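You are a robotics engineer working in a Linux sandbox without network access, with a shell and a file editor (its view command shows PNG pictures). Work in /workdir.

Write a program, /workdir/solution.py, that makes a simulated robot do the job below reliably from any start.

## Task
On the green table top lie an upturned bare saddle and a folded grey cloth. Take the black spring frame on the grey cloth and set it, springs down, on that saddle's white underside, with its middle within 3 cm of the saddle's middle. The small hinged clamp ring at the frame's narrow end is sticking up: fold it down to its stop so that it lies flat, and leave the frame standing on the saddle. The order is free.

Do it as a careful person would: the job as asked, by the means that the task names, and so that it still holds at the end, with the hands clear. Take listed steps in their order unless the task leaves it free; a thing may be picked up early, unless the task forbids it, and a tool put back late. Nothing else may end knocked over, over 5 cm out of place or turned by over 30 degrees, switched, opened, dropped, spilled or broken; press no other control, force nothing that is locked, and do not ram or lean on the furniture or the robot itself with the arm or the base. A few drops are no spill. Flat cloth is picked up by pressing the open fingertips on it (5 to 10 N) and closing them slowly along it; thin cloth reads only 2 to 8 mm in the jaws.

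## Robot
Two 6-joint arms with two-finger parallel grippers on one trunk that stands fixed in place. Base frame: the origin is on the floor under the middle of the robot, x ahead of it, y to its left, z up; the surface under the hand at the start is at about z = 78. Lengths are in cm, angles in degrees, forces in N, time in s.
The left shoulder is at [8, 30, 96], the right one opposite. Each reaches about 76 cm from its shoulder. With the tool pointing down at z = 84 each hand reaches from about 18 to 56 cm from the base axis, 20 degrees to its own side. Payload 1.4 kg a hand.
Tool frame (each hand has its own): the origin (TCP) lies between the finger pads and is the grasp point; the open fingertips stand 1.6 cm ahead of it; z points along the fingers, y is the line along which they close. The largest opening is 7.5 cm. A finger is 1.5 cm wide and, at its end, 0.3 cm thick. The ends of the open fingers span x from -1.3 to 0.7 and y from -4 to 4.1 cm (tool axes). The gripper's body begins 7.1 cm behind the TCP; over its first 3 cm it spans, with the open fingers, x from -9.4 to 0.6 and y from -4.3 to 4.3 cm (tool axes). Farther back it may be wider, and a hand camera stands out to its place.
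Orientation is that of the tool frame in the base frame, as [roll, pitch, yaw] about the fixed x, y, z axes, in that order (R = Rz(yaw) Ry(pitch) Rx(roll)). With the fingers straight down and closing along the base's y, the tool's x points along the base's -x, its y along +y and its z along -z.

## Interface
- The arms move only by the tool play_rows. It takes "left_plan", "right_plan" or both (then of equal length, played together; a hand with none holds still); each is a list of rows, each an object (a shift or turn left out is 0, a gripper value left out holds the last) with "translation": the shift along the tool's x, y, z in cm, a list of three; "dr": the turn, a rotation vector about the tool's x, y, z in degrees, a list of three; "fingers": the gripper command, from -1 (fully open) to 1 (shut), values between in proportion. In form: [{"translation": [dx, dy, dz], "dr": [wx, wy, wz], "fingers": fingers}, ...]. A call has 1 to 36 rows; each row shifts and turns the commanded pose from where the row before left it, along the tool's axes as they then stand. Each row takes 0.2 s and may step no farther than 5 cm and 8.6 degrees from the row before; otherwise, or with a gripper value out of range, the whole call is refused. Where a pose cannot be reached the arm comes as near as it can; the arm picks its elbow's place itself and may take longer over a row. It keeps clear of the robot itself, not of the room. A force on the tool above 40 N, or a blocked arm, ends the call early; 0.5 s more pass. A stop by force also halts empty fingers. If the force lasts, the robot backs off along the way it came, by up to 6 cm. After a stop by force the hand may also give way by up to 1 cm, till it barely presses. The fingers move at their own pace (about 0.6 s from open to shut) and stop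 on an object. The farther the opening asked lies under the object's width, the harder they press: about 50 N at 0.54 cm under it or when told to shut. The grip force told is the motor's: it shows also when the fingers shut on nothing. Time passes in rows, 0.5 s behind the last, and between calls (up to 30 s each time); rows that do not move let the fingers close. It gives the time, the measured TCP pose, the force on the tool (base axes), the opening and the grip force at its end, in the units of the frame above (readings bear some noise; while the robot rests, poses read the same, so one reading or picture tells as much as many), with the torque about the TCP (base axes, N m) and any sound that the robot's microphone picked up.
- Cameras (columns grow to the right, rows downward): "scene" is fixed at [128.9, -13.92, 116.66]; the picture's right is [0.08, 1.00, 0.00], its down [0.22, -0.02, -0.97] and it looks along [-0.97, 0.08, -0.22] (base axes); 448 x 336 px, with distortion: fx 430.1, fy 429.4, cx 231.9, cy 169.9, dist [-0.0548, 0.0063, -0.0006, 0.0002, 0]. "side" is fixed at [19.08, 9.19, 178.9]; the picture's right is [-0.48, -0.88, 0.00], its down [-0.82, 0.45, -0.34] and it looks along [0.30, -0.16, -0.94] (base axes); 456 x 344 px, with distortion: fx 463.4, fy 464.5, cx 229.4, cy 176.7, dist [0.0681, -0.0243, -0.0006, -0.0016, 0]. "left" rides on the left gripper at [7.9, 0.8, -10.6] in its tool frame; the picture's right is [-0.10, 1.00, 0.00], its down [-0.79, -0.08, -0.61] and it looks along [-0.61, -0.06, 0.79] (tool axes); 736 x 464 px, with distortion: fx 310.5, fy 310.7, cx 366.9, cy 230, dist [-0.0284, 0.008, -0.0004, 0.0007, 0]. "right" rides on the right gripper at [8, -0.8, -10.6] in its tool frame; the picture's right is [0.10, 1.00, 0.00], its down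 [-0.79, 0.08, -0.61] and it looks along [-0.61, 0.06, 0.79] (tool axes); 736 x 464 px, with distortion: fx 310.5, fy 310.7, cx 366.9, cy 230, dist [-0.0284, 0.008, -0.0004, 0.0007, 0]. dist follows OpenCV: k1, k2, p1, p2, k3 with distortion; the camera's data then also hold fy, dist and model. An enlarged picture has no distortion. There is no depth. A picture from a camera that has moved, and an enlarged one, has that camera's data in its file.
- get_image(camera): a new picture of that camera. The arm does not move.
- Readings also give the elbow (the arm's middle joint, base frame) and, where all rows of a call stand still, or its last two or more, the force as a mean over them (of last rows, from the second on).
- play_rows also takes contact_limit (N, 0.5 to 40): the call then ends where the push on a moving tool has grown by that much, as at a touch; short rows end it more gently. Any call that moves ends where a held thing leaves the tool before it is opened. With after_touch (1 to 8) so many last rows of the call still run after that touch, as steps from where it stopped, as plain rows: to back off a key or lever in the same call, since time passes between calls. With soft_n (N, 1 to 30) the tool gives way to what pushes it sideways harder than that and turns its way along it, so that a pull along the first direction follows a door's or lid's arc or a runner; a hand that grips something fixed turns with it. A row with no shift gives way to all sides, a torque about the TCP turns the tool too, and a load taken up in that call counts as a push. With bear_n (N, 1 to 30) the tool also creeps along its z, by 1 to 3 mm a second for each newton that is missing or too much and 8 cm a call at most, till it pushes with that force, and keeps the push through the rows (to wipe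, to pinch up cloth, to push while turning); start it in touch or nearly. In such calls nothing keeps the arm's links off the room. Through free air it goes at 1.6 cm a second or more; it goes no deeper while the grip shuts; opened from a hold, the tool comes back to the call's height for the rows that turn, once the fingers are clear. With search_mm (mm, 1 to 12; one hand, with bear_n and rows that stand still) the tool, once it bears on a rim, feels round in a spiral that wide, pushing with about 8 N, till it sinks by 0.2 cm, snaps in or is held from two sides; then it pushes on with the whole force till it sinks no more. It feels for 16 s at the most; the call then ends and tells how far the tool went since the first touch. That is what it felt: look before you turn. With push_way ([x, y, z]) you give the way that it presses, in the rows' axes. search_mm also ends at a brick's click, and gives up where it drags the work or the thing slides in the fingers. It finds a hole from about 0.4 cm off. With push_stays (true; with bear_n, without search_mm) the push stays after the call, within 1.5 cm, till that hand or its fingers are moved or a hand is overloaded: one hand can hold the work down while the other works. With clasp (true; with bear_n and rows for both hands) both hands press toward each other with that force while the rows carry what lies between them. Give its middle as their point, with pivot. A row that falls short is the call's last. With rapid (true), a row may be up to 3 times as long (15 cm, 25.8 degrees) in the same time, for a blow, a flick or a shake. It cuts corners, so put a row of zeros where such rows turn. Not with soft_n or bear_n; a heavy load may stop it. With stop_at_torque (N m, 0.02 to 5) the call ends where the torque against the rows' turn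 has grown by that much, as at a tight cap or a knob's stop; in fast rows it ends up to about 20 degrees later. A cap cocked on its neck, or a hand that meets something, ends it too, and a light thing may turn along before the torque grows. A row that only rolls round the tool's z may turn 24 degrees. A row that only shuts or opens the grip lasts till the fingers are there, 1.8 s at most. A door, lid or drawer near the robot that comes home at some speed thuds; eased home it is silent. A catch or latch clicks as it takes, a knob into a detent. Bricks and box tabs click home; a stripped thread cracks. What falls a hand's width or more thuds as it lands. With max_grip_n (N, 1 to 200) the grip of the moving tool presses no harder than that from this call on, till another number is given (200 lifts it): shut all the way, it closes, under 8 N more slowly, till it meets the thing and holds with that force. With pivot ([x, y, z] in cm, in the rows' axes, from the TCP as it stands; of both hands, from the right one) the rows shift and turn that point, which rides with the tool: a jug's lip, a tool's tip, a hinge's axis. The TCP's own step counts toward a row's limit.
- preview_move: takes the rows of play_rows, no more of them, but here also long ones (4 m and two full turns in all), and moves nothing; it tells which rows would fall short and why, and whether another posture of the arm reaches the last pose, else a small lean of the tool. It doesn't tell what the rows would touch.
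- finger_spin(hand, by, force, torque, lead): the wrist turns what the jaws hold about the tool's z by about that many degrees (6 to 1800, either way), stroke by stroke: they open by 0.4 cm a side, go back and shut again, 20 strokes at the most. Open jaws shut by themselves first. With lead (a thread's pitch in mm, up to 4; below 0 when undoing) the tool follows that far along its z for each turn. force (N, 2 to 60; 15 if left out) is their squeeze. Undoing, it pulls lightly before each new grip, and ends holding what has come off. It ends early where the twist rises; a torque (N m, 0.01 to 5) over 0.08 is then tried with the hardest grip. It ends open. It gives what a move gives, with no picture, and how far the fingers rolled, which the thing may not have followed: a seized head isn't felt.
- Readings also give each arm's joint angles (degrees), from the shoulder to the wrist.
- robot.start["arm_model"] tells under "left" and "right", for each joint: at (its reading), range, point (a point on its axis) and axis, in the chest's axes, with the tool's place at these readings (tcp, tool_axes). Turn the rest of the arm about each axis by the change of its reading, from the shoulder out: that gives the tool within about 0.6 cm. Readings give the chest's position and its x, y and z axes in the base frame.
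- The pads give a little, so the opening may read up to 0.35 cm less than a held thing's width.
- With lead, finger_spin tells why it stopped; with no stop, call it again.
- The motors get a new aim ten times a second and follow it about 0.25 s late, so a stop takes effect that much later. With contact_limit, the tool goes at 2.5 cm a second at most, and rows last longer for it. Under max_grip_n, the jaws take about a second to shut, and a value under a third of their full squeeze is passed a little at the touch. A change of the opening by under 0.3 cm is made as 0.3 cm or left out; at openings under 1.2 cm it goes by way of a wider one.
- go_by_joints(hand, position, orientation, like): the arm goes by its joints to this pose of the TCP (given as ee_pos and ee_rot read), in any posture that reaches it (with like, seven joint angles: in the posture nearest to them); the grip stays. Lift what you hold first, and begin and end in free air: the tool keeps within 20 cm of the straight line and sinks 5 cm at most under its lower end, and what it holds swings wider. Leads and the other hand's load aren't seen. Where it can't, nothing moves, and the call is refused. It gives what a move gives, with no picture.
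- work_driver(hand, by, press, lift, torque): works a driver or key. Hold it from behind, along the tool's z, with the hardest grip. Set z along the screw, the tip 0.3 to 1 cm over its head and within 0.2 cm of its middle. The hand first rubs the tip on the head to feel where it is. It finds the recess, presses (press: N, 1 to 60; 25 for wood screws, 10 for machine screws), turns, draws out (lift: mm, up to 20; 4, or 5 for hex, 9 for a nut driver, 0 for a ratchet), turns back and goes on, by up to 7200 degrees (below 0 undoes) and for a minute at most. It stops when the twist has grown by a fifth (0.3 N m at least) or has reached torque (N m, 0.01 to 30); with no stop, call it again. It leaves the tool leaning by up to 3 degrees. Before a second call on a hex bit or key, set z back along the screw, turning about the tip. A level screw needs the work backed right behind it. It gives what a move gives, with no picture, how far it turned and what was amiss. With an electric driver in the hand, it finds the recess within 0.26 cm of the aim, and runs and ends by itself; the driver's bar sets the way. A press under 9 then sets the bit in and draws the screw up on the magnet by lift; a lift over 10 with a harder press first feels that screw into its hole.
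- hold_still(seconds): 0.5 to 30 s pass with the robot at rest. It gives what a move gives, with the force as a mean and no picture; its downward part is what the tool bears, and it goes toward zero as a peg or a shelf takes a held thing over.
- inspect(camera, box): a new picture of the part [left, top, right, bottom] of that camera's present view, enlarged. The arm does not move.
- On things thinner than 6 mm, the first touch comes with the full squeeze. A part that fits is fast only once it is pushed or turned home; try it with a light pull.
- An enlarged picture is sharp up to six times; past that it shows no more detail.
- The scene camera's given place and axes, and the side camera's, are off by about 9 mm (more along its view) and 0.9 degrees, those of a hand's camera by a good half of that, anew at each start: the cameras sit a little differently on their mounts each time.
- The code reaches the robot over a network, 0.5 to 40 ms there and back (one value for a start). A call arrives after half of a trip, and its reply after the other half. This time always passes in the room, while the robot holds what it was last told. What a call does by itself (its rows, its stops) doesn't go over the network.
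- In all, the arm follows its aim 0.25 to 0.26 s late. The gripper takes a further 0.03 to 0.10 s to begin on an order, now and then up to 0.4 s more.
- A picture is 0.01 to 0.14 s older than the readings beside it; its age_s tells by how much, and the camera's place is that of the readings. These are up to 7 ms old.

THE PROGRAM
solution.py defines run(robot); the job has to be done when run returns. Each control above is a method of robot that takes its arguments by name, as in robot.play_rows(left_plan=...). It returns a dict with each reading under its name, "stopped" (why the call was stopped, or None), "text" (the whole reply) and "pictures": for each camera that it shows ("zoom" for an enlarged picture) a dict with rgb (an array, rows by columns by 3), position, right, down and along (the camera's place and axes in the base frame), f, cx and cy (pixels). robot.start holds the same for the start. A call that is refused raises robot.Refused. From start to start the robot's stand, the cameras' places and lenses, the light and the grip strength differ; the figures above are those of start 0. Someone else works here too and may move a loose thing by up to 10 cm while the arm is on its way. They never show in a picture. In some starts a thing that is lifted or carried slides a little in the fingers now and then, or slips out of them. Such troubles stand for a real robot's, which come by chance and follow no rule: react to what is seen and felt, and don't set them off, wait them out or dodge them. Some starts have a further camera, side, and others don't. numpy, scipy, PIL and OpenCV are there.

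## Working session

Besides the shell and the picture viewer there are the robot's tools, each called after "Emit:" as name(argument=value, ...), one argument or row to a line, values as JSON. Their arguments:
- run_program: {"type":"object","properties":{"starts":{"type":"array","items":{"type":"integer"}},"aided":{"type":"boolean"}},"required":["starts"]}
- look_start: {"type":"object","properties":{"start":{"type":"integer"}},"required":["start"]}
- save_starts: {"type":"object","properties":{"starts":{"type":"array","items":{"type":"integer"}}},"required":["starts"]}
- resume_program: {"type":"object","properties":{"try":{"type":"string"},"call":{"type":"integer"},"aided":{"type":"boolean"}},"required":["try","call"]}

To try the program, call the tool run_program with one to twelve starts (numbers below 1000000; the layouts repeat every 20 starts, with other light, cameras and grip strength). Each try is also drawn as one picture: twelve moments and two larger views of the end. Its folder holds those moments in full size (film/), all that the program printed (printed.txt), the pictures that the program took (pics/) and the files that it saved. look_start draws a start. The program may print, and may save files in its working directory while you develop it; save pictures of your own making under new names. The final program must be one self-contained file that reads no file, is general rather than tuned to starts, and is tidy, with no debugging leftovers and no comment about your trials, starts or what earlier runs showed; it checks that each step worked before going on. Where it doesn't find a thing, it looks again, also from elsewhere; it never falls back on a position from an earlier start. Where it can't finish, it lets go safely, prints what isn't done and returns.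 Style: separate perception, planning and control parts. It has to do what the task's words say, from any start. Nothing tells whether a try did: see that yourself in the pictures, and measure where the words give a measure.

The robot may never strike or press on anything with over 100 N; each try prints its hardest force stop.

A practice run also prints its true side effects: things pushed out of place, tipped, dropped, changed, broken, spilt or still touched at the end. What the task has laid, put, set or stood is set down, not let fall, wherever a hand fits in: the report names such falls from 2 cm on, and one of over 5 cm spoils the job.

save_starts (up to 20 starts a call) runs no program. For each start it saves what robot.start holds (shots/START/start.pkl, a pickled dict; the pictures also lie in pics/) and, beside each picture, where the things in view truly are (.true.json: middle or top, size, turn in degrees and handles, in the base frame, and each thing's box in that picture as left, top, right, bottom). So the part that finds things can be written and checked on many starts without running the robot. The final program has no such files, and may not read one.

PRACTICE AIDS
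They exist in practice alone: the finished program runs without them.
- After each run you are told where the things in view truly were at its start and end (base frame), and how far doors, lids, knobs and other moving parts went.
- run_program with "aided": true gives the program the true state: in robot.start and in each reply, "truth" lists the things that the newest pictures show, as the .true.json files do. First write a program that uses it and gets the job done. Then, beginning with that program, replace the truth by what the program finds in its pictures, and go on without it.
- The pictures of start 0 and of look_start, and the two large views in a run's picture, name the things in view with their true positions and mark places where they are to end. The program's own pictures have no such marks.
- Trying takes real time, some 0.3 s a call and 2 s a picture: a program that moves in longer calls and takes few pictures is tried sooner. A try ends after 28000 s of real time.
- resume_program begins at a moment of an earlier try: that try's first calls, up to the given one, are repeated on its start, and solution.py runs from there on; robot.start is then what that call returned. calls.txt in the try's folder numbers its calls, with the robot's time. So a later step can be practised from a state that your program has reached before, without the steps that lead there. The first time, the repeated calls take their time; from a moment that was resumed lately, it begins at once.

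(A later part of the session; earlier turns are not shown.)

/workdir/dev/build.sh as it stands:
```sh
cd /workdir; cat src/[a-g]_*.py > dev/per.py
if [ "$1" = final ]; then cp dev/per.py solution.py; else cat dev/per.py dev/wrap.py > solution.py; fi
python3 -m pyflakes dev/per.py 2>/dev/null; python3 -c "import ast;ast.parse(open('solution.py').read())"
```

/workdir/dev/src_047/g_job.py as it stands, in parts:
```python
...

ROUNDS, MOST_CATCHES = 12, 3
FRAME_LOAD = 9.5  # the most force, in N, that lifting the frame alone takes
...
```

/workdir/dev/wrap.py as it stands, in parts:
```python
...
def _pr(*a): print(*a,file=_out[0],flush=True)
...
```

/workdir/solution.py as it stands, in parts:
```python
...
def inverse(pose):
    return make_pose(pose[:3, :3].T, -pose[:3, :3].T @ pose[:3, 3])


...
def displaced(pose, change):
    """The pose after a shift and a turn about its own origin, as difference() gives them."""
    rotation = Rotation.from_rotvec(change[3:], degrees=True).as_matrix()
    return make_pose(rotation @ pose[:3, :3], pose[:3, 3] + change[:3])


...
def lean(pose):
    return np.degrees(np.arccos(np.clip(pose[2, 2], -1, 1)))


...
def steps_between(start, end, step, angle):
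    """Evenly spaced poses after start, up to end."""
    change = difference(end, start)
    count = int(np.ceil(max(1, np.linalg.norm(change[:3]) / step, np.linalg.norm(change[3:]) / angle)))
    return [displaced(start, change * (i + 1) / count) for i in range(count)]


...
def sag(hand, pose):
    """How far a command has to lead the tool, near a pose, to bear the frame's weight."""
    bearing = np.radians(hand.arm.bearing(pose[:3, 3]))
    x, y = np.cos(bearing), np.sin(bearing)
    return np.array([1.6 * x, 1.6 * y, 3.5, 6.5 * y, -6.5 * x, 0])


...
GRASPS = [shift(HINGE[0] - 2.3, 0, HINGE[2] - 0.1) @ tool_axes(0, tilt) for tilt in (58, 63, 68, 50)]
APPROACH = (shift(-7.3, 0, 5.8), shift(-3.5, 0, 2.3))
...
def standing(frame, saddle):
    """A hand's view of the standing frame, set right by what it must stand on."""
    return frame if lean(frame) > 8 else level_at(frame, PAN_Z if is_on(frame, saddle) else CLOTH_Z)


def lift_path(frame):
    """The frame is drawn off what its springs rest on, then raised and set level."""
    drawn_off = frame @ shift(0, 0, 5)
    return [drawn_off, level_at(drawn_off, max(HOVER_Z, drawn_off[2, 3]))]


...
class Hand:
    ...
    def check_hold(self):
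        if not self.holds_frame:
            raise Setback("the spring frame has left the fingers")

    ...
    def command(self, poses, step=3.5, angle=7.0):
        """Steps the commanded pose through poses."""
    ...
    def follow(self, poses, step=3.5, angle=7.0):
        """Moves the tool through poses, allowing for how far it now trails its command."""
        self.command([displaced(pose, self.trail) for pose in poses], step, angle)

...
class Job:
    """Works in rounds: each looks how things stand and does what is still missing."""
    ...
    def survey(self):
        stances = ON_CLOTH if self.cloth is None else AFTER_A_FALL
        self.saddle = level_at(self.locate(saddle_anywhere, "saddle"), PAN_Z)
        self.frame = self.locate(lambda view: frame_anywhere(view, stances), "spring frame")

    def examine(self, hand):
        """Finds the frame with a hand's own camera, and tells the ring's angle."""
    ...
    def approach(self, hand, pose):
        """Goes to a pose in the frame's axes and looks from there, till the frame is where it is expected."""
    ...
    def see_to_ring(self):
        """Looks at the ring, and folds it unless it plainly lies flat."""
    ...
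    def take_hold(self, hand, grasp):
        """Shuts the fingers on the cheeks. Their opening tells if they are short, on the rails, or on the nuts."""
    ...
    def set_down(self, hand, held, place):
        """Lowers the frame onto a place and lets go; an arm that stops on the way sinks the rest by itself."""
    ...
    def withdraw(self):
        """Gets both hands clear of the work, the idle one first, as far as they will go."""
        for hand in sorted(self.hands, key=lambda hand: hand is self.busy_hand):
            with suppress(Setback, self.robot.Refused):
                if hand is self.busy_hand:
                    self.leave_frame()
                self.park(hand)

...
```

```bash
cd /workdir && cat > dev/v_slip.py <<'E'

def _true(r):
    th=r['truth']; th=th['things'] if isinstance(th,dict) else th
    c=[t for t in th if t['name']=='spring frame' and t['centre'][0]<78 and abs(t['centre'][1])<45]
    return c[0] if c else None
def _note(hand,tag):
    t=_true(hand.readings)
    if t: _pr('@@',tag,'t',hand.readings['t'],'tool',hand.pose[:3,3],'w',hand.opening,'F',hand.readings[hand.name+'_gripper_force'],'frame',t['centre'],t['yaw'],t['tilt'],'rel',np.array(t['centre'])-hand.pose[:3,3])
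def _run(robot):
    job=Job(robot); hand=job.hands[0]
    job.survey(); job.see_to_ring()
    for k in range(7):
        try:
            grasp=GRASPS[0]
            job.examine(hand); job.approach(hand, APPROACH[0] @ grasp)
            hand.follow([job.frame @ APPROACH[1] @ grasp], 2)
            job.take_hold(hand, grasp); _note(hand,f'{k} shut')
            job.frame = standing(job.frame, job.saddle)
            if job.cloth is None: job.cloth=job.frame
            held = inverse(hand.pose) @ job.frame
            path = [pose @ inverse(held) for pose in (job.frame, *lift_path(job.frame))]
            aims=[hand.aim]
            for pose in path: aims+=steps_between(aims[-1],displaced(pose,sag(hand,pose)),1.8,3.5)
            for i,a in enumerate(aims[1:]):
                try: hand.command([a],5,8)
                finally: _note(hand,f'{k} row{i+1}')
                hand.check_hold()
            hand.readings=robot.hold_still(seconds=2); _note(hand,f'{k} held'); hand.check_hold()
            job.set_down(hand,held,job.cloth)
        except Setback as e:
            _pr('@@ FAIL',e); job.withdraw(); job.survey()
            if lean(job.frame)>20: break
E
sh dev/build.sh && cat dev/v_slip.py >> solution.py
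```

```text
(no output)
```

Emit:
run_program(
  starts=[3914,33318],
  aided=true,
)

```text
start 3914: the program ran to its end; ended at 283 s after 199 calls; force stops 0; side effects: none; picture: runs/049_start3914/film.png
truly, at the start (base frame, cm): spring frame middle [56.9, 13.0, 84.3], turned -90.0 degrees; bicycle saddle middle [55.9, -17.6, 82.4], turned -111.0 degrees; seat post clamp middle [58.6, 13.0, 89.3], turned to 80.0 degrees (shut 0.0, open 100.0); flange nut middle [51.0, -31.6, 78.3], turned -50.0 degrees; flange nut middle [55.1, -36.6, 78.3], turned -21.0 degrees; flange nut middle [57.0, -33.7, 78.3], turned -67.0 degrees; flange nut middle [57.2, -35.0, 78.3], turned -44.0 degrees; flange nut middle [58.9, -32.0, 78.3], turned -90.0 degrees; folded cleaning cloth middle [57.0, 13.0, 79.0], turned -90.0 degrees; torn bag of nuts middle [72.2, -38.7, 79.4]
truly, at the end (base frame, cm): spring frame middle [56.7, 13.3, 84.3], turned -89.0 degrees; bicycle saddle middle [55.9, -17.6, 82.4], turned -111.0 degrees; seat post clamp middle [60.0, 13.4, 87.4], turned to -0.0 degrees (shut 0.0, open 100.0); folded cleaning cloth middle [57.2, 12.8, 79.0], turned -91.0 degrees; flange nut middle [51.0, -31.6, 78.3], turned -50.0 degrees; flange nut middle [55.1, -36.6, 78.3], turned -21.0 degrees; flange nut middle [57.0, -33.7, 78.3], turned -67.0 degrees; flange nut middle [57.2, -35.0, 78.3], turned -44.0 degrees; flange nut middle [58.9, -32.0, 78.3], turned -90.0 degrees; torn bag of nuts middle [72.2, -38.7, 79.4]; bottle cap middle [59.3, -71.6, 81.0], turned -53.0 degrees
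truly, parts that move: seat post clamp turns from 0 (shut) to 100 (open) degrees: 80 at the start, -0 to 80 on the way, -0 at the end; seat post clamp turns from 0 (shut) to 100 (open) degrees: 26.7 at the start, -0 to 26.7 on the way, -0 at the end; seat post clamp turns from 0 (shut) to 100 (open) degrees: -0 at the start, -0 to -0 on the way, -0 at the end; seat post clamp turns from 0 (shut) to 100 (open) degrees: -0 at the start, -0 to -0 on the way, -0 at the end; seat post clamp turns from 0 (shut) to 100 (open) degrees: -0 at the start, -0 to -0 on the way, -0 at the end

start 33318: the program ran to its end; ended at 237 s after 194 calls; force stops 0; side effects: none; picture: runs/049_start33318/film.png
truly, at the start (base frame, cm): spring frame middle [56.9, 13.0, 84.3], turned -90.0 degrees; bicycle saddle middle [55.9, -17.6, 82.4], turned -111.0 degrees; seat post clamp middle [58.6, 13.0, 89.3], turned to 80.0 degrees (shut 0.0, open 100.0); flange nut middle [51.0, -31.6, 78.3], turned -50.0 degrees; flange nut middle [55.1, -36.6, 78.3], turned -21.0 degrees; flange nut middle [57.0, -33.7, 78.3], turned -67.0 degrees; flange nut middle [57.2, -35.0, 78.3], turned -44.0 degrees; flange nut middle [58.9, -32.0, 78.3], turned -90.0 degrees; folded cleaning cloth middle [57.0, 13.0, 79.0], turned -90.0 degrees; torn bag of nuts middle [72.2, -38.7, 79.4]
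truly, at the end (base frame, cm): spring frame middle [56.6, 13.5, 84.3], turned -90.0 degrees; bicycle saddle middle [55.9, -17.6, 82.4], turned -111.0 degrees; seat post clamp middle [59.8, 13.6, 87.4], turned to -0.0 degrees (shut 0.0, open 100.0); folded cleaning cloth middle [57.0, 13.1, 79.0], turned -90.0 degrees; flange nut middle [51.0, -31.6, 78.3], turned -50.0 degrees; flange nut middle [55.1, -36.6, 78.3], turned -21.0 degrees; flange nut middle [57.0, -33.7, 78.3], turned -67.0 degrees; flange nut middle [57.2, -35.0, 78.3], turned -44.0 degrees; flange nut middle [58.9, -32.0, 78.3], turned -90.0 degrees; torn bag of nuts middle [72.2, -38.7, 79.4]
truly, parts that move: seat post clamp turns from 0 (shut) to 100 (open) degrees: 80 at the start, -0 to 80 on the way, -0 at the end; seat post clamp turns from 0 (shut) to 100 (open) degrees: 33.2 at the start, -0 to 33.2 on the way, -0 at the end; seat post clamp turns from 0 (shut) to 100 (open) degrees: -0 at the start, -0 to -0 on the way, -0 at the end; seat post clamp turns from 0 (shut) to 100 (open) degrees: -0 at the start, -0 to -0 on the way, -0 at the end; seat post clamp turns from 0 (shut) to 100 (open) degrees: -0 at the start, -0 to -0 on the way, -0 at the end
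```

```bash
cd /workdir && cp dev/final_047.py solution.py; grep "@@" runs/049_start3914/log.txt | cut -c4-150 | awk '{print}' | sed 's/tool \[[^]]*\]//' | head -80; echo; grep "@@" runs/049_start33318/log.txt | grep -E "shut|held|FAIL" | cut -c4-150| sed 's/tool \[[^]]*\]//'
```

```text
0 shut t 48.7  w 5.98 F 53.3 frame [56.6, 13.0, 84.3] -90.0 0 rel [ 0.32 -0.46 -1.42]
0 row1 t 49.4  w 5.98 F 53.3 frame [56.6, 13.0, 84.3] -90.0 0 rel [ 0.3  -0.45 -1.47]
0 row2 t 50.1  w 5.98 F 53.2 frame [56.6, 13.0, 84.3] -90.0 0 rel [ 0.29 -0.44 -1.48]
0 row3 t 50.8  w 5.98 F 52.8 frame [56.6, 13.0, 84.3] -90.0 0 rel [ 0.25 -0.46 -1.55]
0 row4 t 51.5  w 5.98 F 53.1 frame [56.0, 13.2, 84.7] -90.0 2 rel [ 0.27 -0.49 -1.63]
0 row5 t 52.3  w 5.98 F 52.6 frame [56.2, 13.2, 86.8] -90.0 1 rel [ 0.29 -0.37 -1.6 ]
0 row6 t 53.0  w 6.04 F 0.1 frame [55.3, 13.8, 84.3] -90.0 0 rel [-1.51  0.63 -7.27]
0 row7 t 55.2  w 0.0 F 40.7 frame [55.3, 13.8, 84.3] -90.0 0 rel [-2.38  0.95 -9.58]
FAIL stopped in row 1 (left hand): the held thing left the tool; the commanded pose is now the measured one
1 shut t 97.0  w 5.98 F 53.1 frame [55.3, 13.8, 84.3] -90.0 0 rel [ 0.35 -0.42 -1.42]
1 row1 t 97.7  w 5.98 F 53.3 frame [55.3, 13.8, 84.3] -90.0 0 rel [ 0.35 -0.37 -1.46]
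1 row2 t 98.4  w 5.98 F 52.6 frame [55.3, 13.8, 84.3] -90.0 0 rel [ 0.31 -0.38 -1.5 ]
1 row3 t 99.1  w 5.98 F 52.6 frame [55.3, 13.8, 84.4] -90.0 0 rel [ 0.31 -0.33 -1.45]
1 row4 t 99.8  w 5.98 F 52.9 frame [54.6, 14.1, 84.9] -90.0 2 rel [ 0.24 -0.3  -1.59]
1 row5 t 100.5  w 5.98 F 52.9 frame [55.0, 13.9, 87.0] -90.0 1 rel [ 0.36 -0.31 -1.51]
1 row6 t 101.3  w 5.98 F 53.2 frame [54.8, 14.0, 88.5] -90.0 1 rel [ 0.3  -0.33 -1.59]
1 row7 t 102.0  w 5.98 F 53.1 frame [55.1, 13.9, 90.1] -90.0 1 rel [ 0.35 -0.34 -1.51]
1 row8 t 102.7  w 5.98 F 52.7 frame [55.1, 13.9, 91.4] -90.0 1 rel [ 0.28 -0.31 -1.6 ]
1 row9 t 103.4  w 5.98 F 52.9 frame [55.1, 13.9, 92.9] -90.0 1 rel [ 0.28 -0.41 -1.56]
1 row10 t 104.1  w 5.98 F 52.8 frame [55.2, 13.8, 93.8] -91.0 2 rel [ 0.23 -0.52 -2.06]
1 held t 106.6  w 5.98 F 52.8 frame [55.2, 13.8, 93.9] -91.0 2 rel [ 0.25 -0.41 -1.96]
2 shut t 130.6  w 5.98 F 53.9 frame [57.0, 13.1, 84.3] -90.0 0 rel [ 0.09 -0.49 -1.57]
2 row1 t 131.3  w 5.98 F 52.7 frame [57.0, 13.1, 84.3] -90.0 0 rel [ 0.07 -0.5  -1.62]
2 row2 t 132.0  w 5.98 F 52.9 frame [57.0, 13.1, 84.3] -90.0 0 rel [ 0.04 -0.51 -1.65]
2 row3 t 132.7  w 5.98 F 53.0 frame [57.0, 13.1, 84.4] -90.0 0 rel [ 0.03 -0.51 -1.6 ]
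2 row4 t 133.4  w 5.98 F 53.0 frame [56.3, 13.4, 84.9] -90.0 1 rel [-0.05 -0.41 -1.73]
2 row5 t 134.1  w 5.98 F 52.9 frame [56.6, 13.3, 86.9] -90.0 1 rel [ 0.09 -0.26 -1.68]
2 row6 t 134.9  w 5.98 F 52.9 frame [56.7, 13.2, 88.5] -90.0 1 rel [-0.03 -0.38 -1.67]
2 row7 t 135.6  w 5.98 F 53.0 frame [56.7, 13.2, 89.8] -90.0 1 rel [ 0.02 -0.42 -1.7 ]
2 row8 t 136.3  w 5.98 F 53.1 frame [56.8, 13.1, 91.1] -90.0 1 rel [-0.03 -0.53 -1.74]
2 row9 t 137.0  w 5.98 F 53.5 frame [57.0, 13.1, 92.1] -91.0 2 rel [ 0.03 -0.54 -2.17]
2 row10 t 137.7  w 5.98 F 53.1 frame [57.0, 13.1, 93.4] -91.0 2 rel [ 0.1  -0.49 -2.2 ]
2 held t 140.2  w 5.98 F 52.5 frame [57.0, 13.1, 93.4] -91.0 2 rel [ 0.08 -0.53 -2.2 ]
3 shut t 161.2  w 5.98 F 53.3 frame [56.7, 13.1, 84.3] -90.0 0 rel [-0.16 -0.51 -1.38]
3 row1 t 161.9  w 5.98 F 52.8 frame [56.7, 13.1, 84.3] -90.0 0 rel [-0.15 -0.45 -1.43]
3 row2 t 162.6  w 5.98 F 52.7 frame [56.8, 13.1, 84.3] -90.0 0 rel [-0.05 -0.41 -1.46]
3 row3 t 163.3  w 5.98 F 52.7 frame [56.8, 13.1, 84.3] -90.0 0 rel [-0.07 -0.36 -1.5 ]
3 row4 t 164.0  w 5.98 F 53.5 frame [56.1, 13.4, 84.8] -90.0 2 rel [-0.24 -0.38 -1.54]
3 row5 t 164.9  w 5.98 F 52.6 frame [56.7, 13.2, 86.8] -91.0 1 rel [ 0.06 -0.46 -1.73]
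3 row6 t 165.7  w 5.98 F 53.0 frame [56.6, 13.2, 88.1] -91.0 1 rel [-0.01 -0.44 -1.75]
3 row7 t 166.4  w 5.98 F 52.7 frame [56.7, 13.1, 89.6] -91.0 1 rel [-0.02 -0.5  -1.81]
3 row8 t 167.1  w 5.98 F 52.8 frame [56.7, 13.1, 90.8] -91.0 1 rel [ 0.01 -0.4  -1.84]
3 row9 t 167.8  w 5.98 F 52.7 frame [57.0, 13.0, 92.2] -91.0 1 rel [ 0.06 -0.45 -1.8 ]
3 row10 t 168.5  w 5.98 F 52.8 frame [57.1, 12.9, 93.8] -91.0 1 rel [-0.01 -0.56 -1.79]
3 held t 171.0  w 5.98 F 52.7 frame [57.2, 12.9, 93.8] -91.0 1 rel [ 0.11 -0.5  -1.82]
4 shut t 188.0  w 5.95 F 52.8 frame [57.2, 12.9, 84.3] -89.0 0 rel [ 0.55 -0.47 -1.52]
4 row1 t 188.7  w 5.95 F 53.1 frame [57.2, 12.9, 84.3] -89.0 0 rel [ 0.53 -0.46 -1.56]
4 row2 t 189.4  w 5.95 F 52.9 frame [57.2, 12.9, 84.3] -89.0 0 rel [ 0.53 -0.42 -1.57]
4 row3 t 190.1  w 5.95 F 53.2 frame [57.2, 12.9, 84.4] -89.0 0 rel [ 0.56 -0.31 -1.55]
4 row4 t 193.1  w 0.0 F 40.6 frame [57.0, 12.9, 84.3] -89.0 0 rel [-0.88  0.02 -5.79]
FAIL stopped in row 1 (left hand): the held thing left the tool; the commanded pose is now the measured one
5 shut t 235.7  w 5.95 F 52.8 frame [57.0, 12.9, 84.3] -89.0 0 rel [ 0.65 -0.45 -1.41]
5 row1 t 236.4  w 5.95 F 52.9 frame [57.0, 12.9, 84.3] -89.0 0 rel [ 0.63 -0.46 -1.46]
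5 row2 t 237.2  w 5.95 F 53.2 frame [57.0, 12.9, 84.3] -89.0 0 rel [ 0.6  -0.43 -1.48]
5 row3 t 237.9  w 5.95 F 52.7 frame [56.9, 12.9, 84.4] -89.0 0 rel [ 0.63 -0.34 -1.46]
5 row4 t 238.6  w 5.95 F 52.8 frame [56.1, 13.3, 85.0] -89.0 2 rel [ 0.51 -0.37 -1.53]
5 row5 t 239.3  w 5.95 F 52.9 frame [56.4, 13.1, 86.8] -89.0 2 rel [ 0.54 -0.37 -1.54]
5 row6 t 240.0  w 5.95 F 52.1 frame [56.4, 13.2, 88.4] -89.0 2 rel [ 0.53 -0.38 -1.51]
5 row7 t 240.7  w 5.95 F 53.1 frame [56.5, 13.1, 89.7] -89.0 2 rel [ 0.57 -0.27 -1.62]
5 row8 t 241.5  w 5.95 F 52.7 frame [56.6, 13.0, 91.3] -89.0 2 rel [ 0.51 -0.35 -1.64]
5 row9 t 242.2  w 5.95 F 53.2 frame [56.8, 12.9, 92.7] -89.0 2 rel [ 0.54 -0.31 -1.54]
5 row10 t 242.9  w 5.95 F 53.0 frame [56.8, 13.0, 93.9] -89.0 2 rel [ 0.52 -0.26 -1.64]
5 held t 245.4  w 5.95 F 52.2 frame [56.8, 12.9, 94.0] -89.0 2 rel [ 0.51 -0.35 -1.58]
6 shut t 263.4  w 5.98 F 52.9 frame [56.8, 13.1, 84.3] -89.0 0 rel [ 0.48 -0.48 -1.62]
6 row1 t 264.1  w 5.98 F 53.1 frame [56.8, 13.1, 84.3] -89.0 0 rel [ 0.48 -0.44 -1.66]
6 row2 t 264.9  w 5.98 F 52.9 frame [56.8, 13.1, 84.3] -89.0 0 rel [ 0.47 -0.41 -1.72]
6 row3 t 265.6  w 5.98 F 53.3 frame [56.7, 13.1, 84.4] -90.0 0 rel [ 0.39 -0.52 -1.68]
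6 row4 t 266.3  w 5.98 F 53.2 frame [56.0, 13.4, 85.2] -90.0 2 rel [ 0.32 -0.36 -1.79]
6 row5 t 267.0  w 5.98 F 53.7 frame [56.2, 13.3, 87.0] -90.0 1 rel [ 0.34 -0.47 -1.73]
6 row6 t 267.7  w 5.98 F 52.8 frame [56.3, 13.2, 88.4] -90.0 1 rel [ 0.39 -0.54 -1.82]
6 row7 t 268.4  w 5.98 F 52.8 frame [56.4, 13.2, 89.9] -90.0 1 rel [ 0.34 -0.51 -1.76]
6 row8 t 269.1  w 5.98 F 53.2 frame [56.5, 13.1, 91.4] -90.0 1 rel [ 0.37 -0.55 -1.75]
6 row9 t 269.9  w 5.98 F 53.9 frame [56.5, 13.1, 92.7] -90.0 1 rel [ 0.35 -0.5  -1.77]
6 row10 t 270.6  w 5.98 F 53.0 frame [56.7, 13.1, 94.2] -90.0 1 rel [ 0.43 -0.38 -1.72]
6 held t 273.1  w 5.98 F 52.8 frame [56.7, 13.1, 94.2] -90.0 1 rel [ 0.41 -0.46 -1.79]

0 shut t 47.3  w 5.98 F 54.9 frame [56.5, 13.2, 84.3] -90.0 0 rel [ 0.68 -0.03 -2.79]
0 held t 57.1  w 5.98 F 55.0 frame [56.5, 13.2, 94.1] -90.0 1 rel [ 0.63  0.01 -2.9 ]
1 shut t 76.2  w 5.98 F 54.6 frame [56.5, 13.5, 84.3] -90.0 0 rel [ 0.64  0.09 -2.65]
1 held t 86.0  w 5.98 F 55.3 frame [56.5, 13.5, 94.0] -90.0 1 rel [ 0.56  0.1  -2.84]
2 shut t 104.1  w 5.98 F 55.2 frame [56.5, 13.6, 84.3] -90.0 0 rel [ 0.83  0.05 -2.79]
2 held t 113.9  w 5.98 F 54.5 frame [56.5, 13.6, 94.2] -90.0 1 rel [ 0.72  0.11 -2.92]
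3 shut t 132.6  w 5.98 F 55.4 frame [56.5, 13.7, 84.4] -91.0 0 rel [ 0.76  0.02 -2.55]
3 held t 142.4  w 5.98 F 55.0 frame [56.6, 13.7, 94.3] -91.0 1 rel [ 0.7   0.09 -2.79]
4 shut t 160.8  w 5.98 F 54.7 frame [56.7, 13.7, 84.3] -91.0 0 rel [ 0.7  -0.02 -2.66]
4 held t 170.6  w 5.98 F 55.7 frame [56.7, 13.7, 94.1] -92.0 1 rel [ 0.58  0.05 -2.81]
5 shut t 189.2  w 5.98 F 54.8 frame [56.5, 13.5, 84.3] -90.0 0 rel [ 0.67 -0.02 -2.56]
5 held t 199.1  w 5.98 F 54.8 frame [56.5, 13.5, 94.2] -90.0 1 rel [ 0.66 -0.02 -2.69]
6 shut t 217.6  w 5.98 F 55.1 frame [56.6, 13.6, 84.4] -90.0 0 rel [ 0.8   0.01 -2.64]
6 held t 227.4  w 5.98 F 54.9 frame [56.7, 13.6, 94.1] -90.0 1 rel [ 0.7   0.03 -2.95]
```

```bash
cd /workdir && sed -i 's/^ROUNDS, MOST_CATCHES = 12, 3$/ROUNDS, MOST_CATCHES = 20, 3/' src/g_job.py && grep -n "^ROUNDS" src/g_job.py && sh dev/build.sh
```

```text
5:ROUNDS, MOST_CATCHES = 20, 3
```

Emit:
run_program(
  starts=[3914,8816,14217,401,106,302,306,305,310,146],
  aided=true,
)

```text
start 3914: the program ran to its end; ended at 138 s after 82 calls; force stops 0; side effects: none; picture: runs/050_start3914/film.png
truly, at the start (base frame, cm): spring frame middle [56.9, 13.0, 84.3], turned -90.0 degrees; bicycle saddle middle [55.9, -17.6, 82.4], turned -111.0 degrees; seat post clamp middle [58.6, 13.0, 89.3], turned to 80.0 degrees (shut 0.0, open 100.0); flange nut middle [51.0, -31.6, 78.3], turned -50.0 degrees; flange nut middle [55.1, -36.6, 78.3], turned -21.0 degrees; flange nut middle [57.0, -33.7, 78.3], turned -67.0 degrees; flange nut middle [57.2, -35.0, 78.3], turned -44.0 degrees; flange nut middle [58.9, -32.0, 78.3], turned -90.0 degrees; folded cleaning cloth middle [57.0, 13.0, 79.0], turned -90.0 degrees; torn bag of nuts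 middle [72.2, -38.7, 79.4]
truly, at the end (base frame, cm): spring frame middle [55.1, -17.8, 90.1], turned -136.0 degrees; bicycle saddle middle [55.9, -17.6, 82.4], turned -111.0 degrees; seat post clamp middle [57.4, -20.1, 93.2], turned to -0.0 degrees (shut 0.0, open 100.0); flange nut middle [51.0, -31.6, 78.3], turned -50.0 degrees; flange nut middle [55.1, -36.6, 78.3], turned -21.0 degrees; flange nut middle [57.0, -33.7, 78.3], turned -67.0 degrees; flange nut middle [57.2, -35.0, 78.3], turned -44.0 degrees; flange nut middle [58.9, -32.0, 78.3], turned -90.0 degrees; folded cleaning cloth middle [57.0, 13.0, 79.0], turned -90.0 degrees; torn bag of nuts middle [72.2, -38.7, 79.4]
truly, parts that move: seat post clamp turns from 0 (shut) to 100 (open) degrees: 80 at the start, -0 to 80 on the way, -0 at the end; seat post clamp turns from 0 (shut) to 100 (open) degrees: 29.4 at the start, -0 to 29.4 on the way, -0 at the end; seat post clamp turns from 0 (shut) to 100 (open) degrees: -0 at the start, -0 to -0 on the way, -0 at the end; seat post clamp turns from 0 (shut) to 100 (open) degrees: -0 at the start, -0 to -0 on the way, -0 at the end; seat post clamp turns from 0 (shut) to 100 (open) degrees: -0 at the start, -0 to -0 on the way, -0 at the end
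Looking again: stopped in row 8 (left hand): the held thing left the tool; the commanded pose is now the measured one

start 8816: the program ran to its end; ended at 83 s after 57 calls; force stops 0; side effects: none; picture: runs/050_start8816/film.png
truly, at the start (base frame, cm): spring frame middle [56.9, 13.0, 84.3], turned -90.0 degrees; bicycle saddle middle [55.9, -17.6, 82.4], turned -111.0 degrees; seat post clamp middle [58.6, 13.0, 89.3], turned to 80.0 degrees (shut 0.0, open 100.0); flange nut middle [51.0, -31.6, 78.3], turned -50.0 degrees; flange nut middle [55.1, -36.6, 78.3], turned -21.0 degrees; flange nut middle [57.0, -33.7, 78.3], turned -67.0 degrees; flange nut middle [57.2, -35.0, 78.3], turned -44.0 degrees; flange nut middle [58.9, -32.0, 78.3], turned -90.0 degrees; folded cleaning cloth middle [57.0, 13.0, 79.0], turned -90.0 degrees; torn bag of nuts middle [72.2, -38.7, 79.4]
truly, at the end (base frame, cm): spring frame middle [55.7, -18.3, 90.1], turned -135.0 degrees; bicycle saddle middle [55.9, -17.6, 82.4], turned -111.0 degrees; seat post clamp middle [58.0, -20.6, 93.2], turned to -0.0 degrees (shut 0.0, open 100.0); flange nut middle [51.0, -31.6, 78.3], turned -50.0 degrees; flange nut middle [55.1, -36.6, 78.3], turned -21.0 degrees; flange nut middle [57.0, -33.7, 78.3], turned -67.0 degrees; flange nut middle [57.2, -35.0, 78.3], turned -44.0 degrees; flange nut middle [58.9, -32.0, 78.3], turned -90.0 degrees; folded cleaning cloth middle [57.0, 13.0, 79.0], turned -90.0 degrees; torn bag of nuts middle [72.2, -38.7, 79.4]
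truly, parts that move: seat post clamp turns from 0 (shut) to 100 (open) degrees: 80 at the start, -0 to 80 on the way, -0 at the end; seat post clamp turns from 0 (shut) to 100 (open) degrees: 26.1 at the start, -0 to 26.1 on the way, -0 at the end; seat post clamp turns from 0 (shut) to 100 (open) degrees: -0 at the start, -0 to -0 on the way, -0 at the end; seat post clamp turns from 0 (shut) to 100 (open) degrees: -0 at the start, -0 to -0 on the way, -0 at the end; seat post clamp turns from 0 (shut) to 100 (open) degrees: -0 at the start, -0 to -0 on the way, -0 at the end

start 14217: the program ran to its end; ended at 89 s after 64 calls; force stops 0; side effects: none; picture: runs/050_start14217/film.png
truly, at the start (base frame, cm): spring frame middle [56.9, 13.0, 84.3], turned -90.0 degrees; bicycle saddle middle [55.9, -17.6, 82.4], turned -111.0 degrees; seat post clamp middle [58.6, 13.0, 89.3], turned to 80.0 degrees (shut 0.0, open 100.0); flange nut middle [51.0, -31.6, 78.3], turned -50.0 degrees; flange nut middle [55.1, -36.6, 78.3], turned -21.0 degrees; flange nut middle [57.0, -33.7, 78.3], turned -67.0 degrees; flange nut middle [57.2, -35.0, 78.3], turned -44.0 degrees; flange nut middle [58.9, -32.0, 78.3], turned -90.0 degrees; folded cleaning cloth middle [57.0, 13.0, 79.0], turned -90.0 degrees; torn bag of nuts middle [72.2, -38.7, 79.4]
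truly, at the end (base frame, cm): spring frame middle [55.4, -17.3, 90.1], turned -137.0 degrees; bicycle saddle middle [55.9, -17.6, 82.4], turned -111.0 degrees; seat post clamp middle [57.6, -19.7, 93.2], turned to -0.0 degrees (shut 0.0, open 100.0); flange nut middle [51.0, -31.6, 78.3], turned -50.0 degrees; flange nut middle [55.1, -36.6, 78.3], turned -21.0 degrees; flange nut middle [57.0, -33.7, 78.3], turned -67.0 degrees; flange nut middle [57.2, -35.0, 78.3], turned -44.0 degrees; flange nut middle [58.9, -32.0, 78.3], turned -90.0 degrees; folded cleaning cloth middle [57.0, 12.9, 79.0], turned -90.0 degrees; torn bag of nuts middle [72.2, -38.7, 79.4]; bottle cap middle [59.3, -71.6, 81.0], turned -53.0 degrees
truly, parts that move: seat post clamp turns from 0 (shut) to 100 (open) degrees: 80 at the start, -0 to 80 on the way, -0 at the end; seat post clamp turns from 0 (shut) to 100 (open) degrees: 25.4 at the start, -0 to 25.4 on the way, -0 at the end; seat post clamp turns from 0 (shut) to 100 (open) degrees: -0 at the start, -0 to -0 on the way, -0 at the end; seat post clamp turns from 0 (shut) to 100 (open) degrees: -0 at the start, -0 to -0 on the way, -0 at the end; seat post clamp turns from 0 (shut) to 100 (open) degrees: -0 at the start, -0 to -0 on the way, -0 at the end

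start 401: the program ran to its end; ended at 135 s after 79 calls; force stops 0; side effects: none; picture: runs/050_start401/film.png
truly, at the start (base frame, cm): spring frame middle [56.9, 18.0, 84.3], turned -90.0 degrees; bicycle saddle middle [55.9, -12.6, 82.4], turned -111.0 degrees; seat post clamp middle [58.6, 18.0, 89.3], turned to 80.0 degrees (shut 0.0, open 100.0); flange nut middle [51.0, -26.6, 78.3], turned -50.0 degrees; flange nut middle [55.1, -31.6, 78.3], turned -21.0 degrees; flange nut middle [57.0, -28.7, 78.3], turned -67.0 degrees; flange nut middle [57.2, -30.0, 78.3], turned -44.0 degrees; flange nut middle [58.9, -27.0, 78.3], turned -90.0 degrees; folded cleaning cloth middle [57.0, 18.0, 79.0], turned -90.0 degrees; torn bag of nuts middle [72.2, -33.7, 79.4]; water bottle middle [67.9, -60.0, 81.0], turned -53.0 degrees
truly, at the end (base frame, cm): spring frame middle [55.5, -12.8, 90.1], turned -136.0 degrees; bicycle saddle middle [55.9, -12.6, 82.4], turned -111.0 degrees; seat post clamp middle [57.7, -15.1, 93.2], turned to -0.0 degrees (shut 0.0, open 100.0); flange nut middle [51.0, -26.6, 78.3], turned -50.0 degrees; flange nut middle [55.1, -31.6, 78.3], turned -21.0 degrees; flange nut middle [57.2, -30.0, 78.3], turned -44.0 degrees; flange nut middle [57.0, -28.7, 78.3], turned -67.0 degrees; flange nut middle [58.9, -27.0, 78.3], turned -90.0 degrees; folded cleaning cloth middle [57.0, 18.0, 79.0], turned -90.0 degrees; bottle cap middle [59.3, -66.6, 81.0], turned -53.0 degrees; torn bag of nuts middle [72.2, -33.7, 79.4]; water bottle middle [67.9, -60.0, 81.0], turned -53.0 degrees
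truly, parts that move: seat post clamp turns from 0 (shut) to 100 (open) degrees: 80 at the start, -0 to 80 on the way, -0 at the end; seat post clamp turns from 0 (shut) to 100 (open) degrees: 26.7 at the start, 0.2 to 26.7 on the way, 0.2 at the end; seat post clamp turns from 0 (shut) to 100 (open) degrees: -0 at the start, -0 to -0 on the way, -0 at the end; seat post clamp turns from 0 (shut) to 100 (open) degrees: -0 at the start, -0 to -0 on the way, -0 at the end; seat post clamp turns from 0 (shut) to 100 (open) degrees: -0 at the start, -0 to -0 on the way, -0 at the end
Looking again: stopped in row 8 (left hand): the held thing left the tool; the commanded pose is now the measured one

start 106: the program ran to its end; ended at 189 s after 116 calls; force stops 0; side effects: none; picture: runs/050_start106/film.png
truly, at the start (base frame, cm): spring frame middle [51.9, 13.0, 84.3], turned -90.0 degrees; bicycle saddle middle [50.9, -17.6, 82.4], turned -111.0 degrees; seat post clamp middle [53.6, 13.0, 89.3], turned to 80.0 degrees (shut 0.0, open 100.0); flange nut middle [46.0, -31.6, 78.3], turned -50.0 degrees; flange nut middle [50.1, -36.6, 78.3], turned -21.0 degrees; flange nut middle [52.0, -33.7, 78.3], turned -67.0 degrees; flange nut middle [52.2, -35.0, 78.3], turned -44.0 degrees; flange nut middle [53.9, -32.0, 78.3], turned -90.0 degrees; folded cleaning cloth middle [52.0, 13.0, 79.0], turned -90.0 degrees; torn bag of nuts middle [67.2, -38.7, 79.4]; water bottle middle [62.9, -65.0, 81.0], turned -53.0 degrees; bottle cap middle [54.3, -71.6, 81.0], turned -53.0 degrees
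truly, at the end (base frame, cm): spring frame middle [51.4, -17.6, 90.1], turned -137.0 degrees; bicycle saddle middle [50.9, -17.6, 82.4], turned -111.0 degrees; seat post clamp middle [53.6, -20.0, 93.2], turned to -0.0 degrees (shut 0.0, open 100.0); flange nut middle [46.0, -31.6, 78.3], turned -50.0 degrees; flange nut middle [50.1, -36.6, 78.3], turned -21.0 degrees; flange nut middle [52.2, -35.0, 78.3], turned -44.0 degrees; flange nut middle [52.0, -33.7, 78.3], turned -67.0 degrees; flange nut middle [53.9, -32.0, 78.3], turned -90.0 degrees; folded cleaning cloth middle [52.0, 12.9, 79.0], turned -90.0 degrees; torn bag of nuts middle [67.2, -38.7, 79.4]; bottle cap middle [54.3, -71.6, 81.0], turned -53.0 degrees; water bottle middle [62.9, -65.0, 81.0], turned -53.0 degrees
truly, parts that move: seat post clamp turns from 0 (shut) to 100 (open) degrees: 80 at the start, -0 to 80 on the way, -0 at the end; seat post clamp turns from 0 (shut) to 100 (open) degrees: 26.4 at the start, 16.4 to 26.4 on the way, 16.4 at the end; seat post clamp turns from 0 (shut) to 100 (open) degrees: -0 at the start, -0 to -0 on the way, -0 at the end; seat post clamp turns from 0 (shut) to 100 (open) degrees: -0 at the start, -0 to -0 on the way, -0 at the end; seat post clamp turns from 0 (shut) to 100 (open) degrees: -0 at the start, -0 to -0 on the way, -0 at the end; seat post clamp turns from 0 (shut) to 100 (open) degrees: -0 at the start, -0 to -0 on the way, -0 at the end
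Looking again: stopped in row 9 (left hand): the held thing left the tool; the commanded pose is now the measured one

start 302: the program ran to its end; ended at 148 s after 92 calls; force stops 0; side effects: none; picture: runs/050_start302/film.png
truly, at the start (base frame, cm): spring frame middle [56.9, 13.0, 84.3], turned -90.0 degrees; bicycle saddle middle [55.9, -17.6, 82.4], turned -111.0 degrees; seat post clamp middle [58.6, 13.0, 89.3], turned to 80.0 degrees (shut 0.0, open 100.0); flange nut middle [51.0, -31.6, 78.3], turned -50.0 degrees; flange nut middle [55.1, -36.6, 78.3], turned -21.0 degrees; flange nut middle [57.0, -33.7, 78.3], turned -67.0 degrees; flange nut middle [57.2, -35.0, 78.3], turned -44.0 degrees; flange nut middle [58.9, -32.0, 78.3], turned -90.0 degrees; folded cleaning cloth middle [57.0, 13.0, 79.0], turned -90.0 degrees; torn bag of nuts middle [72.2, -38.7, 79.4]
truly, at the end (base frame, cm): spring frame middle [55.9, -18.2, 90.1], turned -133.0 degrees; bicycle saddle middle [55.9, -17.6, 82.4], turned -111.0 degrees; seat post clamp middle [58.3, -20.5, 93.2], turned to -0.0 degrees (shut 0.0, open 100.0); flange nut middle [51.0, -31.6, 78.3], turned -50.0 degrees; flange nut middle [55.1, -36.6, 78.3], turned -21.0 degrees; flange nut middle [57.0, -33.7, 78.3], turned -67.0 degrees; flange nut middle [57.2, -35.0, 78.3], turned -44.0 degrees; flange nut middle [58.9, -32.0, 78.3], turned -90.0 degrees; folded cleaning cloth middle [57.1, 12.9, 79.0], turned -90.0 degrees; torn bag of nuts middle [72.2, -38.7, 79.4]
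truly, parts that move: seat post clamp turns from 0 (shut) to 100 (open) degrees: 80 at the start, -0 to 80 on the way, -0 at the end; seat post clamp turns from 0 (shut) to 100 (open) degrees: 26.7 at the start, 7.9 to 26.7 on the way, 7.9 at the end; seat post clamp turns from 0 (shut) to 100 (open) degrees: -0 at the start, -0 to -0 on the way, -0 at the end; seat post clamp turns from 0 (shut) to 100 (open) degrees: -0 at the start, -0 to -0 on the way, -0 at the end; seat post clamp turns from 0 (shut) to 100 (open) degrees: 6.8 at the start, -0 to 6.8 on the way, -0 at the end; seat post clamp turns from 0 (shut) to 100 (open) degrees: -0 at the start, -0 to -0 on the way, -0 at the end
Looking again: stopped in row 8 (left hand): the held thing left the tool; the commanded pose is now the measured one

start 306: the program ran to its end; ended at 80 s after 56 calls; force stops 0; side effects: none; picture: runs/050_start306/film.png
truly, at the start (base frame, cm): spring frame middle [51.9, 13.0, 84.3], turned -90.0 degrees; bicycle saddle middle [50.9, -17.6, 82.4], turned -111.0 degrees; seat post clamp middle [53.6, 13.0, 89.3], turned to 80.0 degrees (shut 0.0, open 100.0); flange nut middle [46.0, -31.6, 78.3], turned -50.0 degrees; flange nut middle [50.1, -36.6, 78.3], turned -21.0 degrees; flange nut middle [52.0, -33.7, 78.3], turned -67.0 degrees; flange nut middle [52.2, -35.0, 78.3], turned -44.0 degrees; flange nut middle [53.9, -32.0, 78.3], turned -90.0 degrees; folded cleaning cloth middle [52.0, 13.0, 79.0], turned -90.0 degrees; torn bag of nuts middle [67.2, -38.7, 79.4]; water bottle middle [62.9, -65.0, 81.0], turned -53.0 degrees
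truly, at the end (base frame, cm): spring frame middle [50.5, -17.6, 90.1], turned -135.0 degrees; bicycle saddle middle [50.9, -17.6, 82.4], turned -111.0 degrees; seat post clamp middle [52.8, -20.0, 93.2], turned to -0.0 degrees (shut 0.0, open 100.0); flange nut middle [46.0, -31.6, 78.3], turned -50.0 degrees; flange nut middle [50.1, -36.6, 78.3], turned -21.0 degrees; flange nut middle [52.2, -35.0, 78.3], turned -44.0 degrees; flange nut middle [52.0, -33.7, 78.3], turned -67.0 degrees; flange nut middle [53.9, -32.0, 78.3], turned -90.0 degrees; folded cleaning cloth middle [52.0, 12.9, 79.0], turned -90.0 degrees; torn bag of nuts middle [67.2, -38.7, 79.4]; bottle cap middle [54.3, -71.6, 81.0], turned -53.0 degrees; water bottle middle [62.9, -65.0, 81.0], turned -53.0 degrees
truly, parts that move: seat post clamp turns from 0 (shut) to 100 (open) degrees: 80 at the start, -0 to 80 on the way, -0 at the end; seat post clamp turns from 0 (shut) to 100 (open) degrees: 26 at the start, -0 to 26 on the way, -0 at the end; seat post clamp turns from 0 (shut) to 100 (open) degrees: -0 at the start, -0 to -0 on the way, -0 at the end; seat post clamp turns from 0 (shut) to 100 (open) degrees: -0 at the start, -0 to -0 on the way, -0 at the end; seat post clamp turns from 0 (shut) to 100 (open) degrees: -0 at the start, -0 to -0 on the way, -0 at the end

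start 305: the program ran to its end; ended at 87 s after 60 calls; force stops 0; side effects: none; picture: runs/050_start305/film.png
truly, at the start (base frame, cm): spring frame middle [56.9, 13.0, 84.3], turned -90.0 degrees; bicycle saddle middle [55.9, -17.6, 82.4], turned -111.0 degrees; seat post clamp middle [58.6, 13.0, 89.3], turned to 80.0 degrees (shut 0.0, open 100.0); flange nut middle [51.0, -31.6, 78.3], turned -50.0 degrees; flange nut middle [55.1, -36.6, 78.3], turned -21.0 degrees; flange nut middle [57.0, -33.7, 78.3], turned -67.0 degrees; flange nut middle [57.2, -35.0, 78.3], turned -44.0 degrees; flange nut middle [58.9, -32.0, 78.3], turned -90.0 degrees; folded cleaning cloth middle [57.0, 13.0, 79.0], turned -90.0 degrees; torn bag of nuts middle [72.2, -38.7, 79.4]
truly, at the end (base frame, cm): spring frame middle [54.9, -17.8, 90.1], turned -137.0 degrees; bicycle saddle middle [55.9, -17.6, 82.4], turned -111.0 degrees; seat post clamp middle [57.1, -20.2, 93.2], turned to -0.0 degrees (shut 0.0, open 100.0); flange nut middle [51.0, -31.6, 78.3], turned -50.0 degrees; flange nut middle [55.1, -36.6, 78.3], turned -21.0 degrees; flange nut middle [57.0, -33.7, 78.3], turned -67.0 degrees; flange nut middle [57.2, -35.0, 78.3], turned -44.0 degrees; flange nut middle [58.9, -32.0, 78.3], turned -90.0 degrees; folded cleaning cloth middle [57.0, 13.1, 79.0], turned -90.0 degrees; torn bag of nuts middle [72.2, -38.7, 79.4]; bottle cap middle [59.3, -71.6, 81.0], turned -53.0 degrees
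truly, parts that move: seat post clamp turns from 0 (shut) to 100 (open) degrees: 80 at the start, -0 to 80 on the way, -0 at the end; seat post clamp turns from 0 (shut) to 100 (open) degrees: 25.9 at the start, -0 to 25.9 on the way, -0 at the end; seat post clamp turns from 0 (shut) to 100 (open) degrees: -0 at the start, -0 to -0 on the way, -0 at the end; seat post clamp turns from 0 (shut) to 100 (open) degrees: -0 at the start, -0 to -0 on the way, -0 at the end; seat post clamp turns from 0 (shut) to 100 (open) degrees: -0 at the start, -0 to -0 on the way, -0 at the end

start 310: the program ran to its end; ended at 78 s after 56 calls; force stops 0; side effects: none; picture: runs/050_start310/film.png
truly, at the start (base frame, cm): spring frame middle [56.9, 18.0, 84.3], turned -90.0 degrees; bicycle saddle middle [55.9, -12.6, 82.4], turned -111.0 degrees; seat post clamp middle [58.6, 18.0, 89.3], turned to 80.0 degrees (shut 0.0, open 100.0); flange nut middle [51.0, -26.6, 78.3], turned -50.0 degrees; flange nut middle [55.1, -31.6, 78.3], turned -21.0 degrees; flange nut middle [57.0, -28.7, 78.3], turned -67.0 degrees; flange nut middle [57.2, -30.0, 78.3], turned -44.0 degrees; flange nut middle [58.9, -27.0, 78.3], turned -90.0 degrees; folded cleaning cloth middle [57.0, 18.0, 79.0], turned -90.0 degrees; torn bag of nuts middle [72.2, -33.7, 79.4]; water bottle middle [67.9, -60.0, 81.0], turned -53.0 degrees
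truly, at the end (base frame, cm): spring frame middle [55.8, -13.2, 90.1], turned -135.0 degrees; bicycle saddle middle [55.9, -12.6, 82.4], turned -111.0 degrees; seat post clamp middle [58.1, -15.5, 93.2], turned to -0.0 degrees (shut 0.0, open 100.0); flange nut middle [51.0, -26.6, 78.3], turned -50.0 degrees; flange nut middle [55.1, -31.6, 78.3], turned -21.0 degrees; flange nut middle [57.2, -30.0, 78.3], turned -44.0 degrees; flange nut middle [57.0, -28.7, 78.3], turned -67.0 degrees; flange nut middle [58.9, -27.0, 78.3], turned -90.0 degrees; folded cleaning cloth middle [57.0, 18.0, 79.0], turned -90.0 degrees; torn bag of nuts middle [72.2, -33.7, 79.4]; bottle cap middle [59.3, -66.6, 81.0], turned -53.0 degrees; water bottle middle [67.9, -60.0, 81.0], turned -53.0 degrees
truly, parts that move: seat post clamp turns from 0 (shut) to 100 (open) degrees: 80 at the start, -0 to 80 on the way, -0 at the end; seat post clamp turns from 0 (shut) to 100 (open) degrees: 19.9 at the start, -0 to 19.9 on the way, -0 at the end; seat post clamp turns from 0 (shut) to 100 (open) degrees: -0 at the start, -0 to -0 on the way, -0 at the end; seat post clamp turns from 0 (shut) to 100 (open) degrees: -0 at the start, -0 to -0 on the way, -0 at the end; seat post clamp turns from 0 (shut) to 100 (open) degrees: -0 at the start, -0 to -0 on the way, -0 at the end

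start 146: the program ran to its end; ended at 87 s after 62 calls; force stops 0; side effects: none; picture: runs/050_start146/film.png
truly, at the start (base frame, cm): spring frame middle [51.9, 13.0, 84.3], turned -90.0 degrees; bicycle saddle middle [50.9, -17.6, 82.4], turned -111.0 degrees; seat post clamp middle [53.6, 13.0, 89.3], turned to 80.0 degrees (shut 0.0, open 100.0); flange nut middle [46.0, -31.6, 78.3], turned -50.0 degrees; flange nut middle [50.1, -36.6, 78.3], turned -21.0 degrees; flange nut middle [52.0, -33.7, 78.3], turned -67.0 degrees; flange nut middle [52.2, -35.0, 78.3], turned -44.0 degrees; flange nut middle [53.9, -32.0, 78.3], turned -90.0 degrees; folded cleaning cloth middle [52.0, 13.0, 79.0], turned -90.0 degrees; torn bag of nuts middle [67.2, -38.7, 79.4]; water bottle middle [62.9, -65.0, 81.0], turned -53.0 degrees
truly, at the end (base frame, cm): spring frame middle [49.9, -17.4, 90.1], turned -140.0 degrees; bicycle saddle middle [50.9, -17.6, 82.4], turned -111.0 degrees; seat post clamp middle [52.0, -19.9, 93.2], turned to -0.0 degrees (shut 0.0, open 100.0); flange nut middle [46.0, -31.6, 78.3], turned -50.0 degrees; flange nut middle [50.1, -36.6, 78.3], turned -21.0 degrees; flange nut middle [52.2, -35.0, 78.3], turned -44.0 degrees; flange nut middle [52.0, -33.7, 78.3], turned -67.0 degrees; flange nut middle [53.9, -32.0, 78.3], turned -90.0 degrees; folded cleaning cloth middle [52.0, 13.0, 79.0], turned -90.0 degrees; torn bag of nuts middle [67.2, -38.7, 79.4]; bottle cap middle [54.3, -71.6, 81.0], turned -53.0 degrees; water bottle middle [62.9, -65.0, 81.0], turned -53.0 degrees
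truly, parts that move: seat post clamp turns from 0 (shut) to 100 (open) degrees: 80 at the start, -0 to 80 on the way, -0 at the end; seat post clamp turns from 0 (shut) to 100 (open) degrees: 13.5 at the start, -0 to 13.5 on the way, -0 at the end; seat post clamp turns from 0 (shut) to 100 (open) degrees: -0 at the start, -0 to -0 on the way, -0 at the end; seat post clamp turns from 0 (shut) to 100 (open) degrees: -0 at the start, -0 to -0 on the way, -0 at the end
```

```bash
cd /workdir && cp dev/final_047.py solution.py
```

```text
(no output)
```

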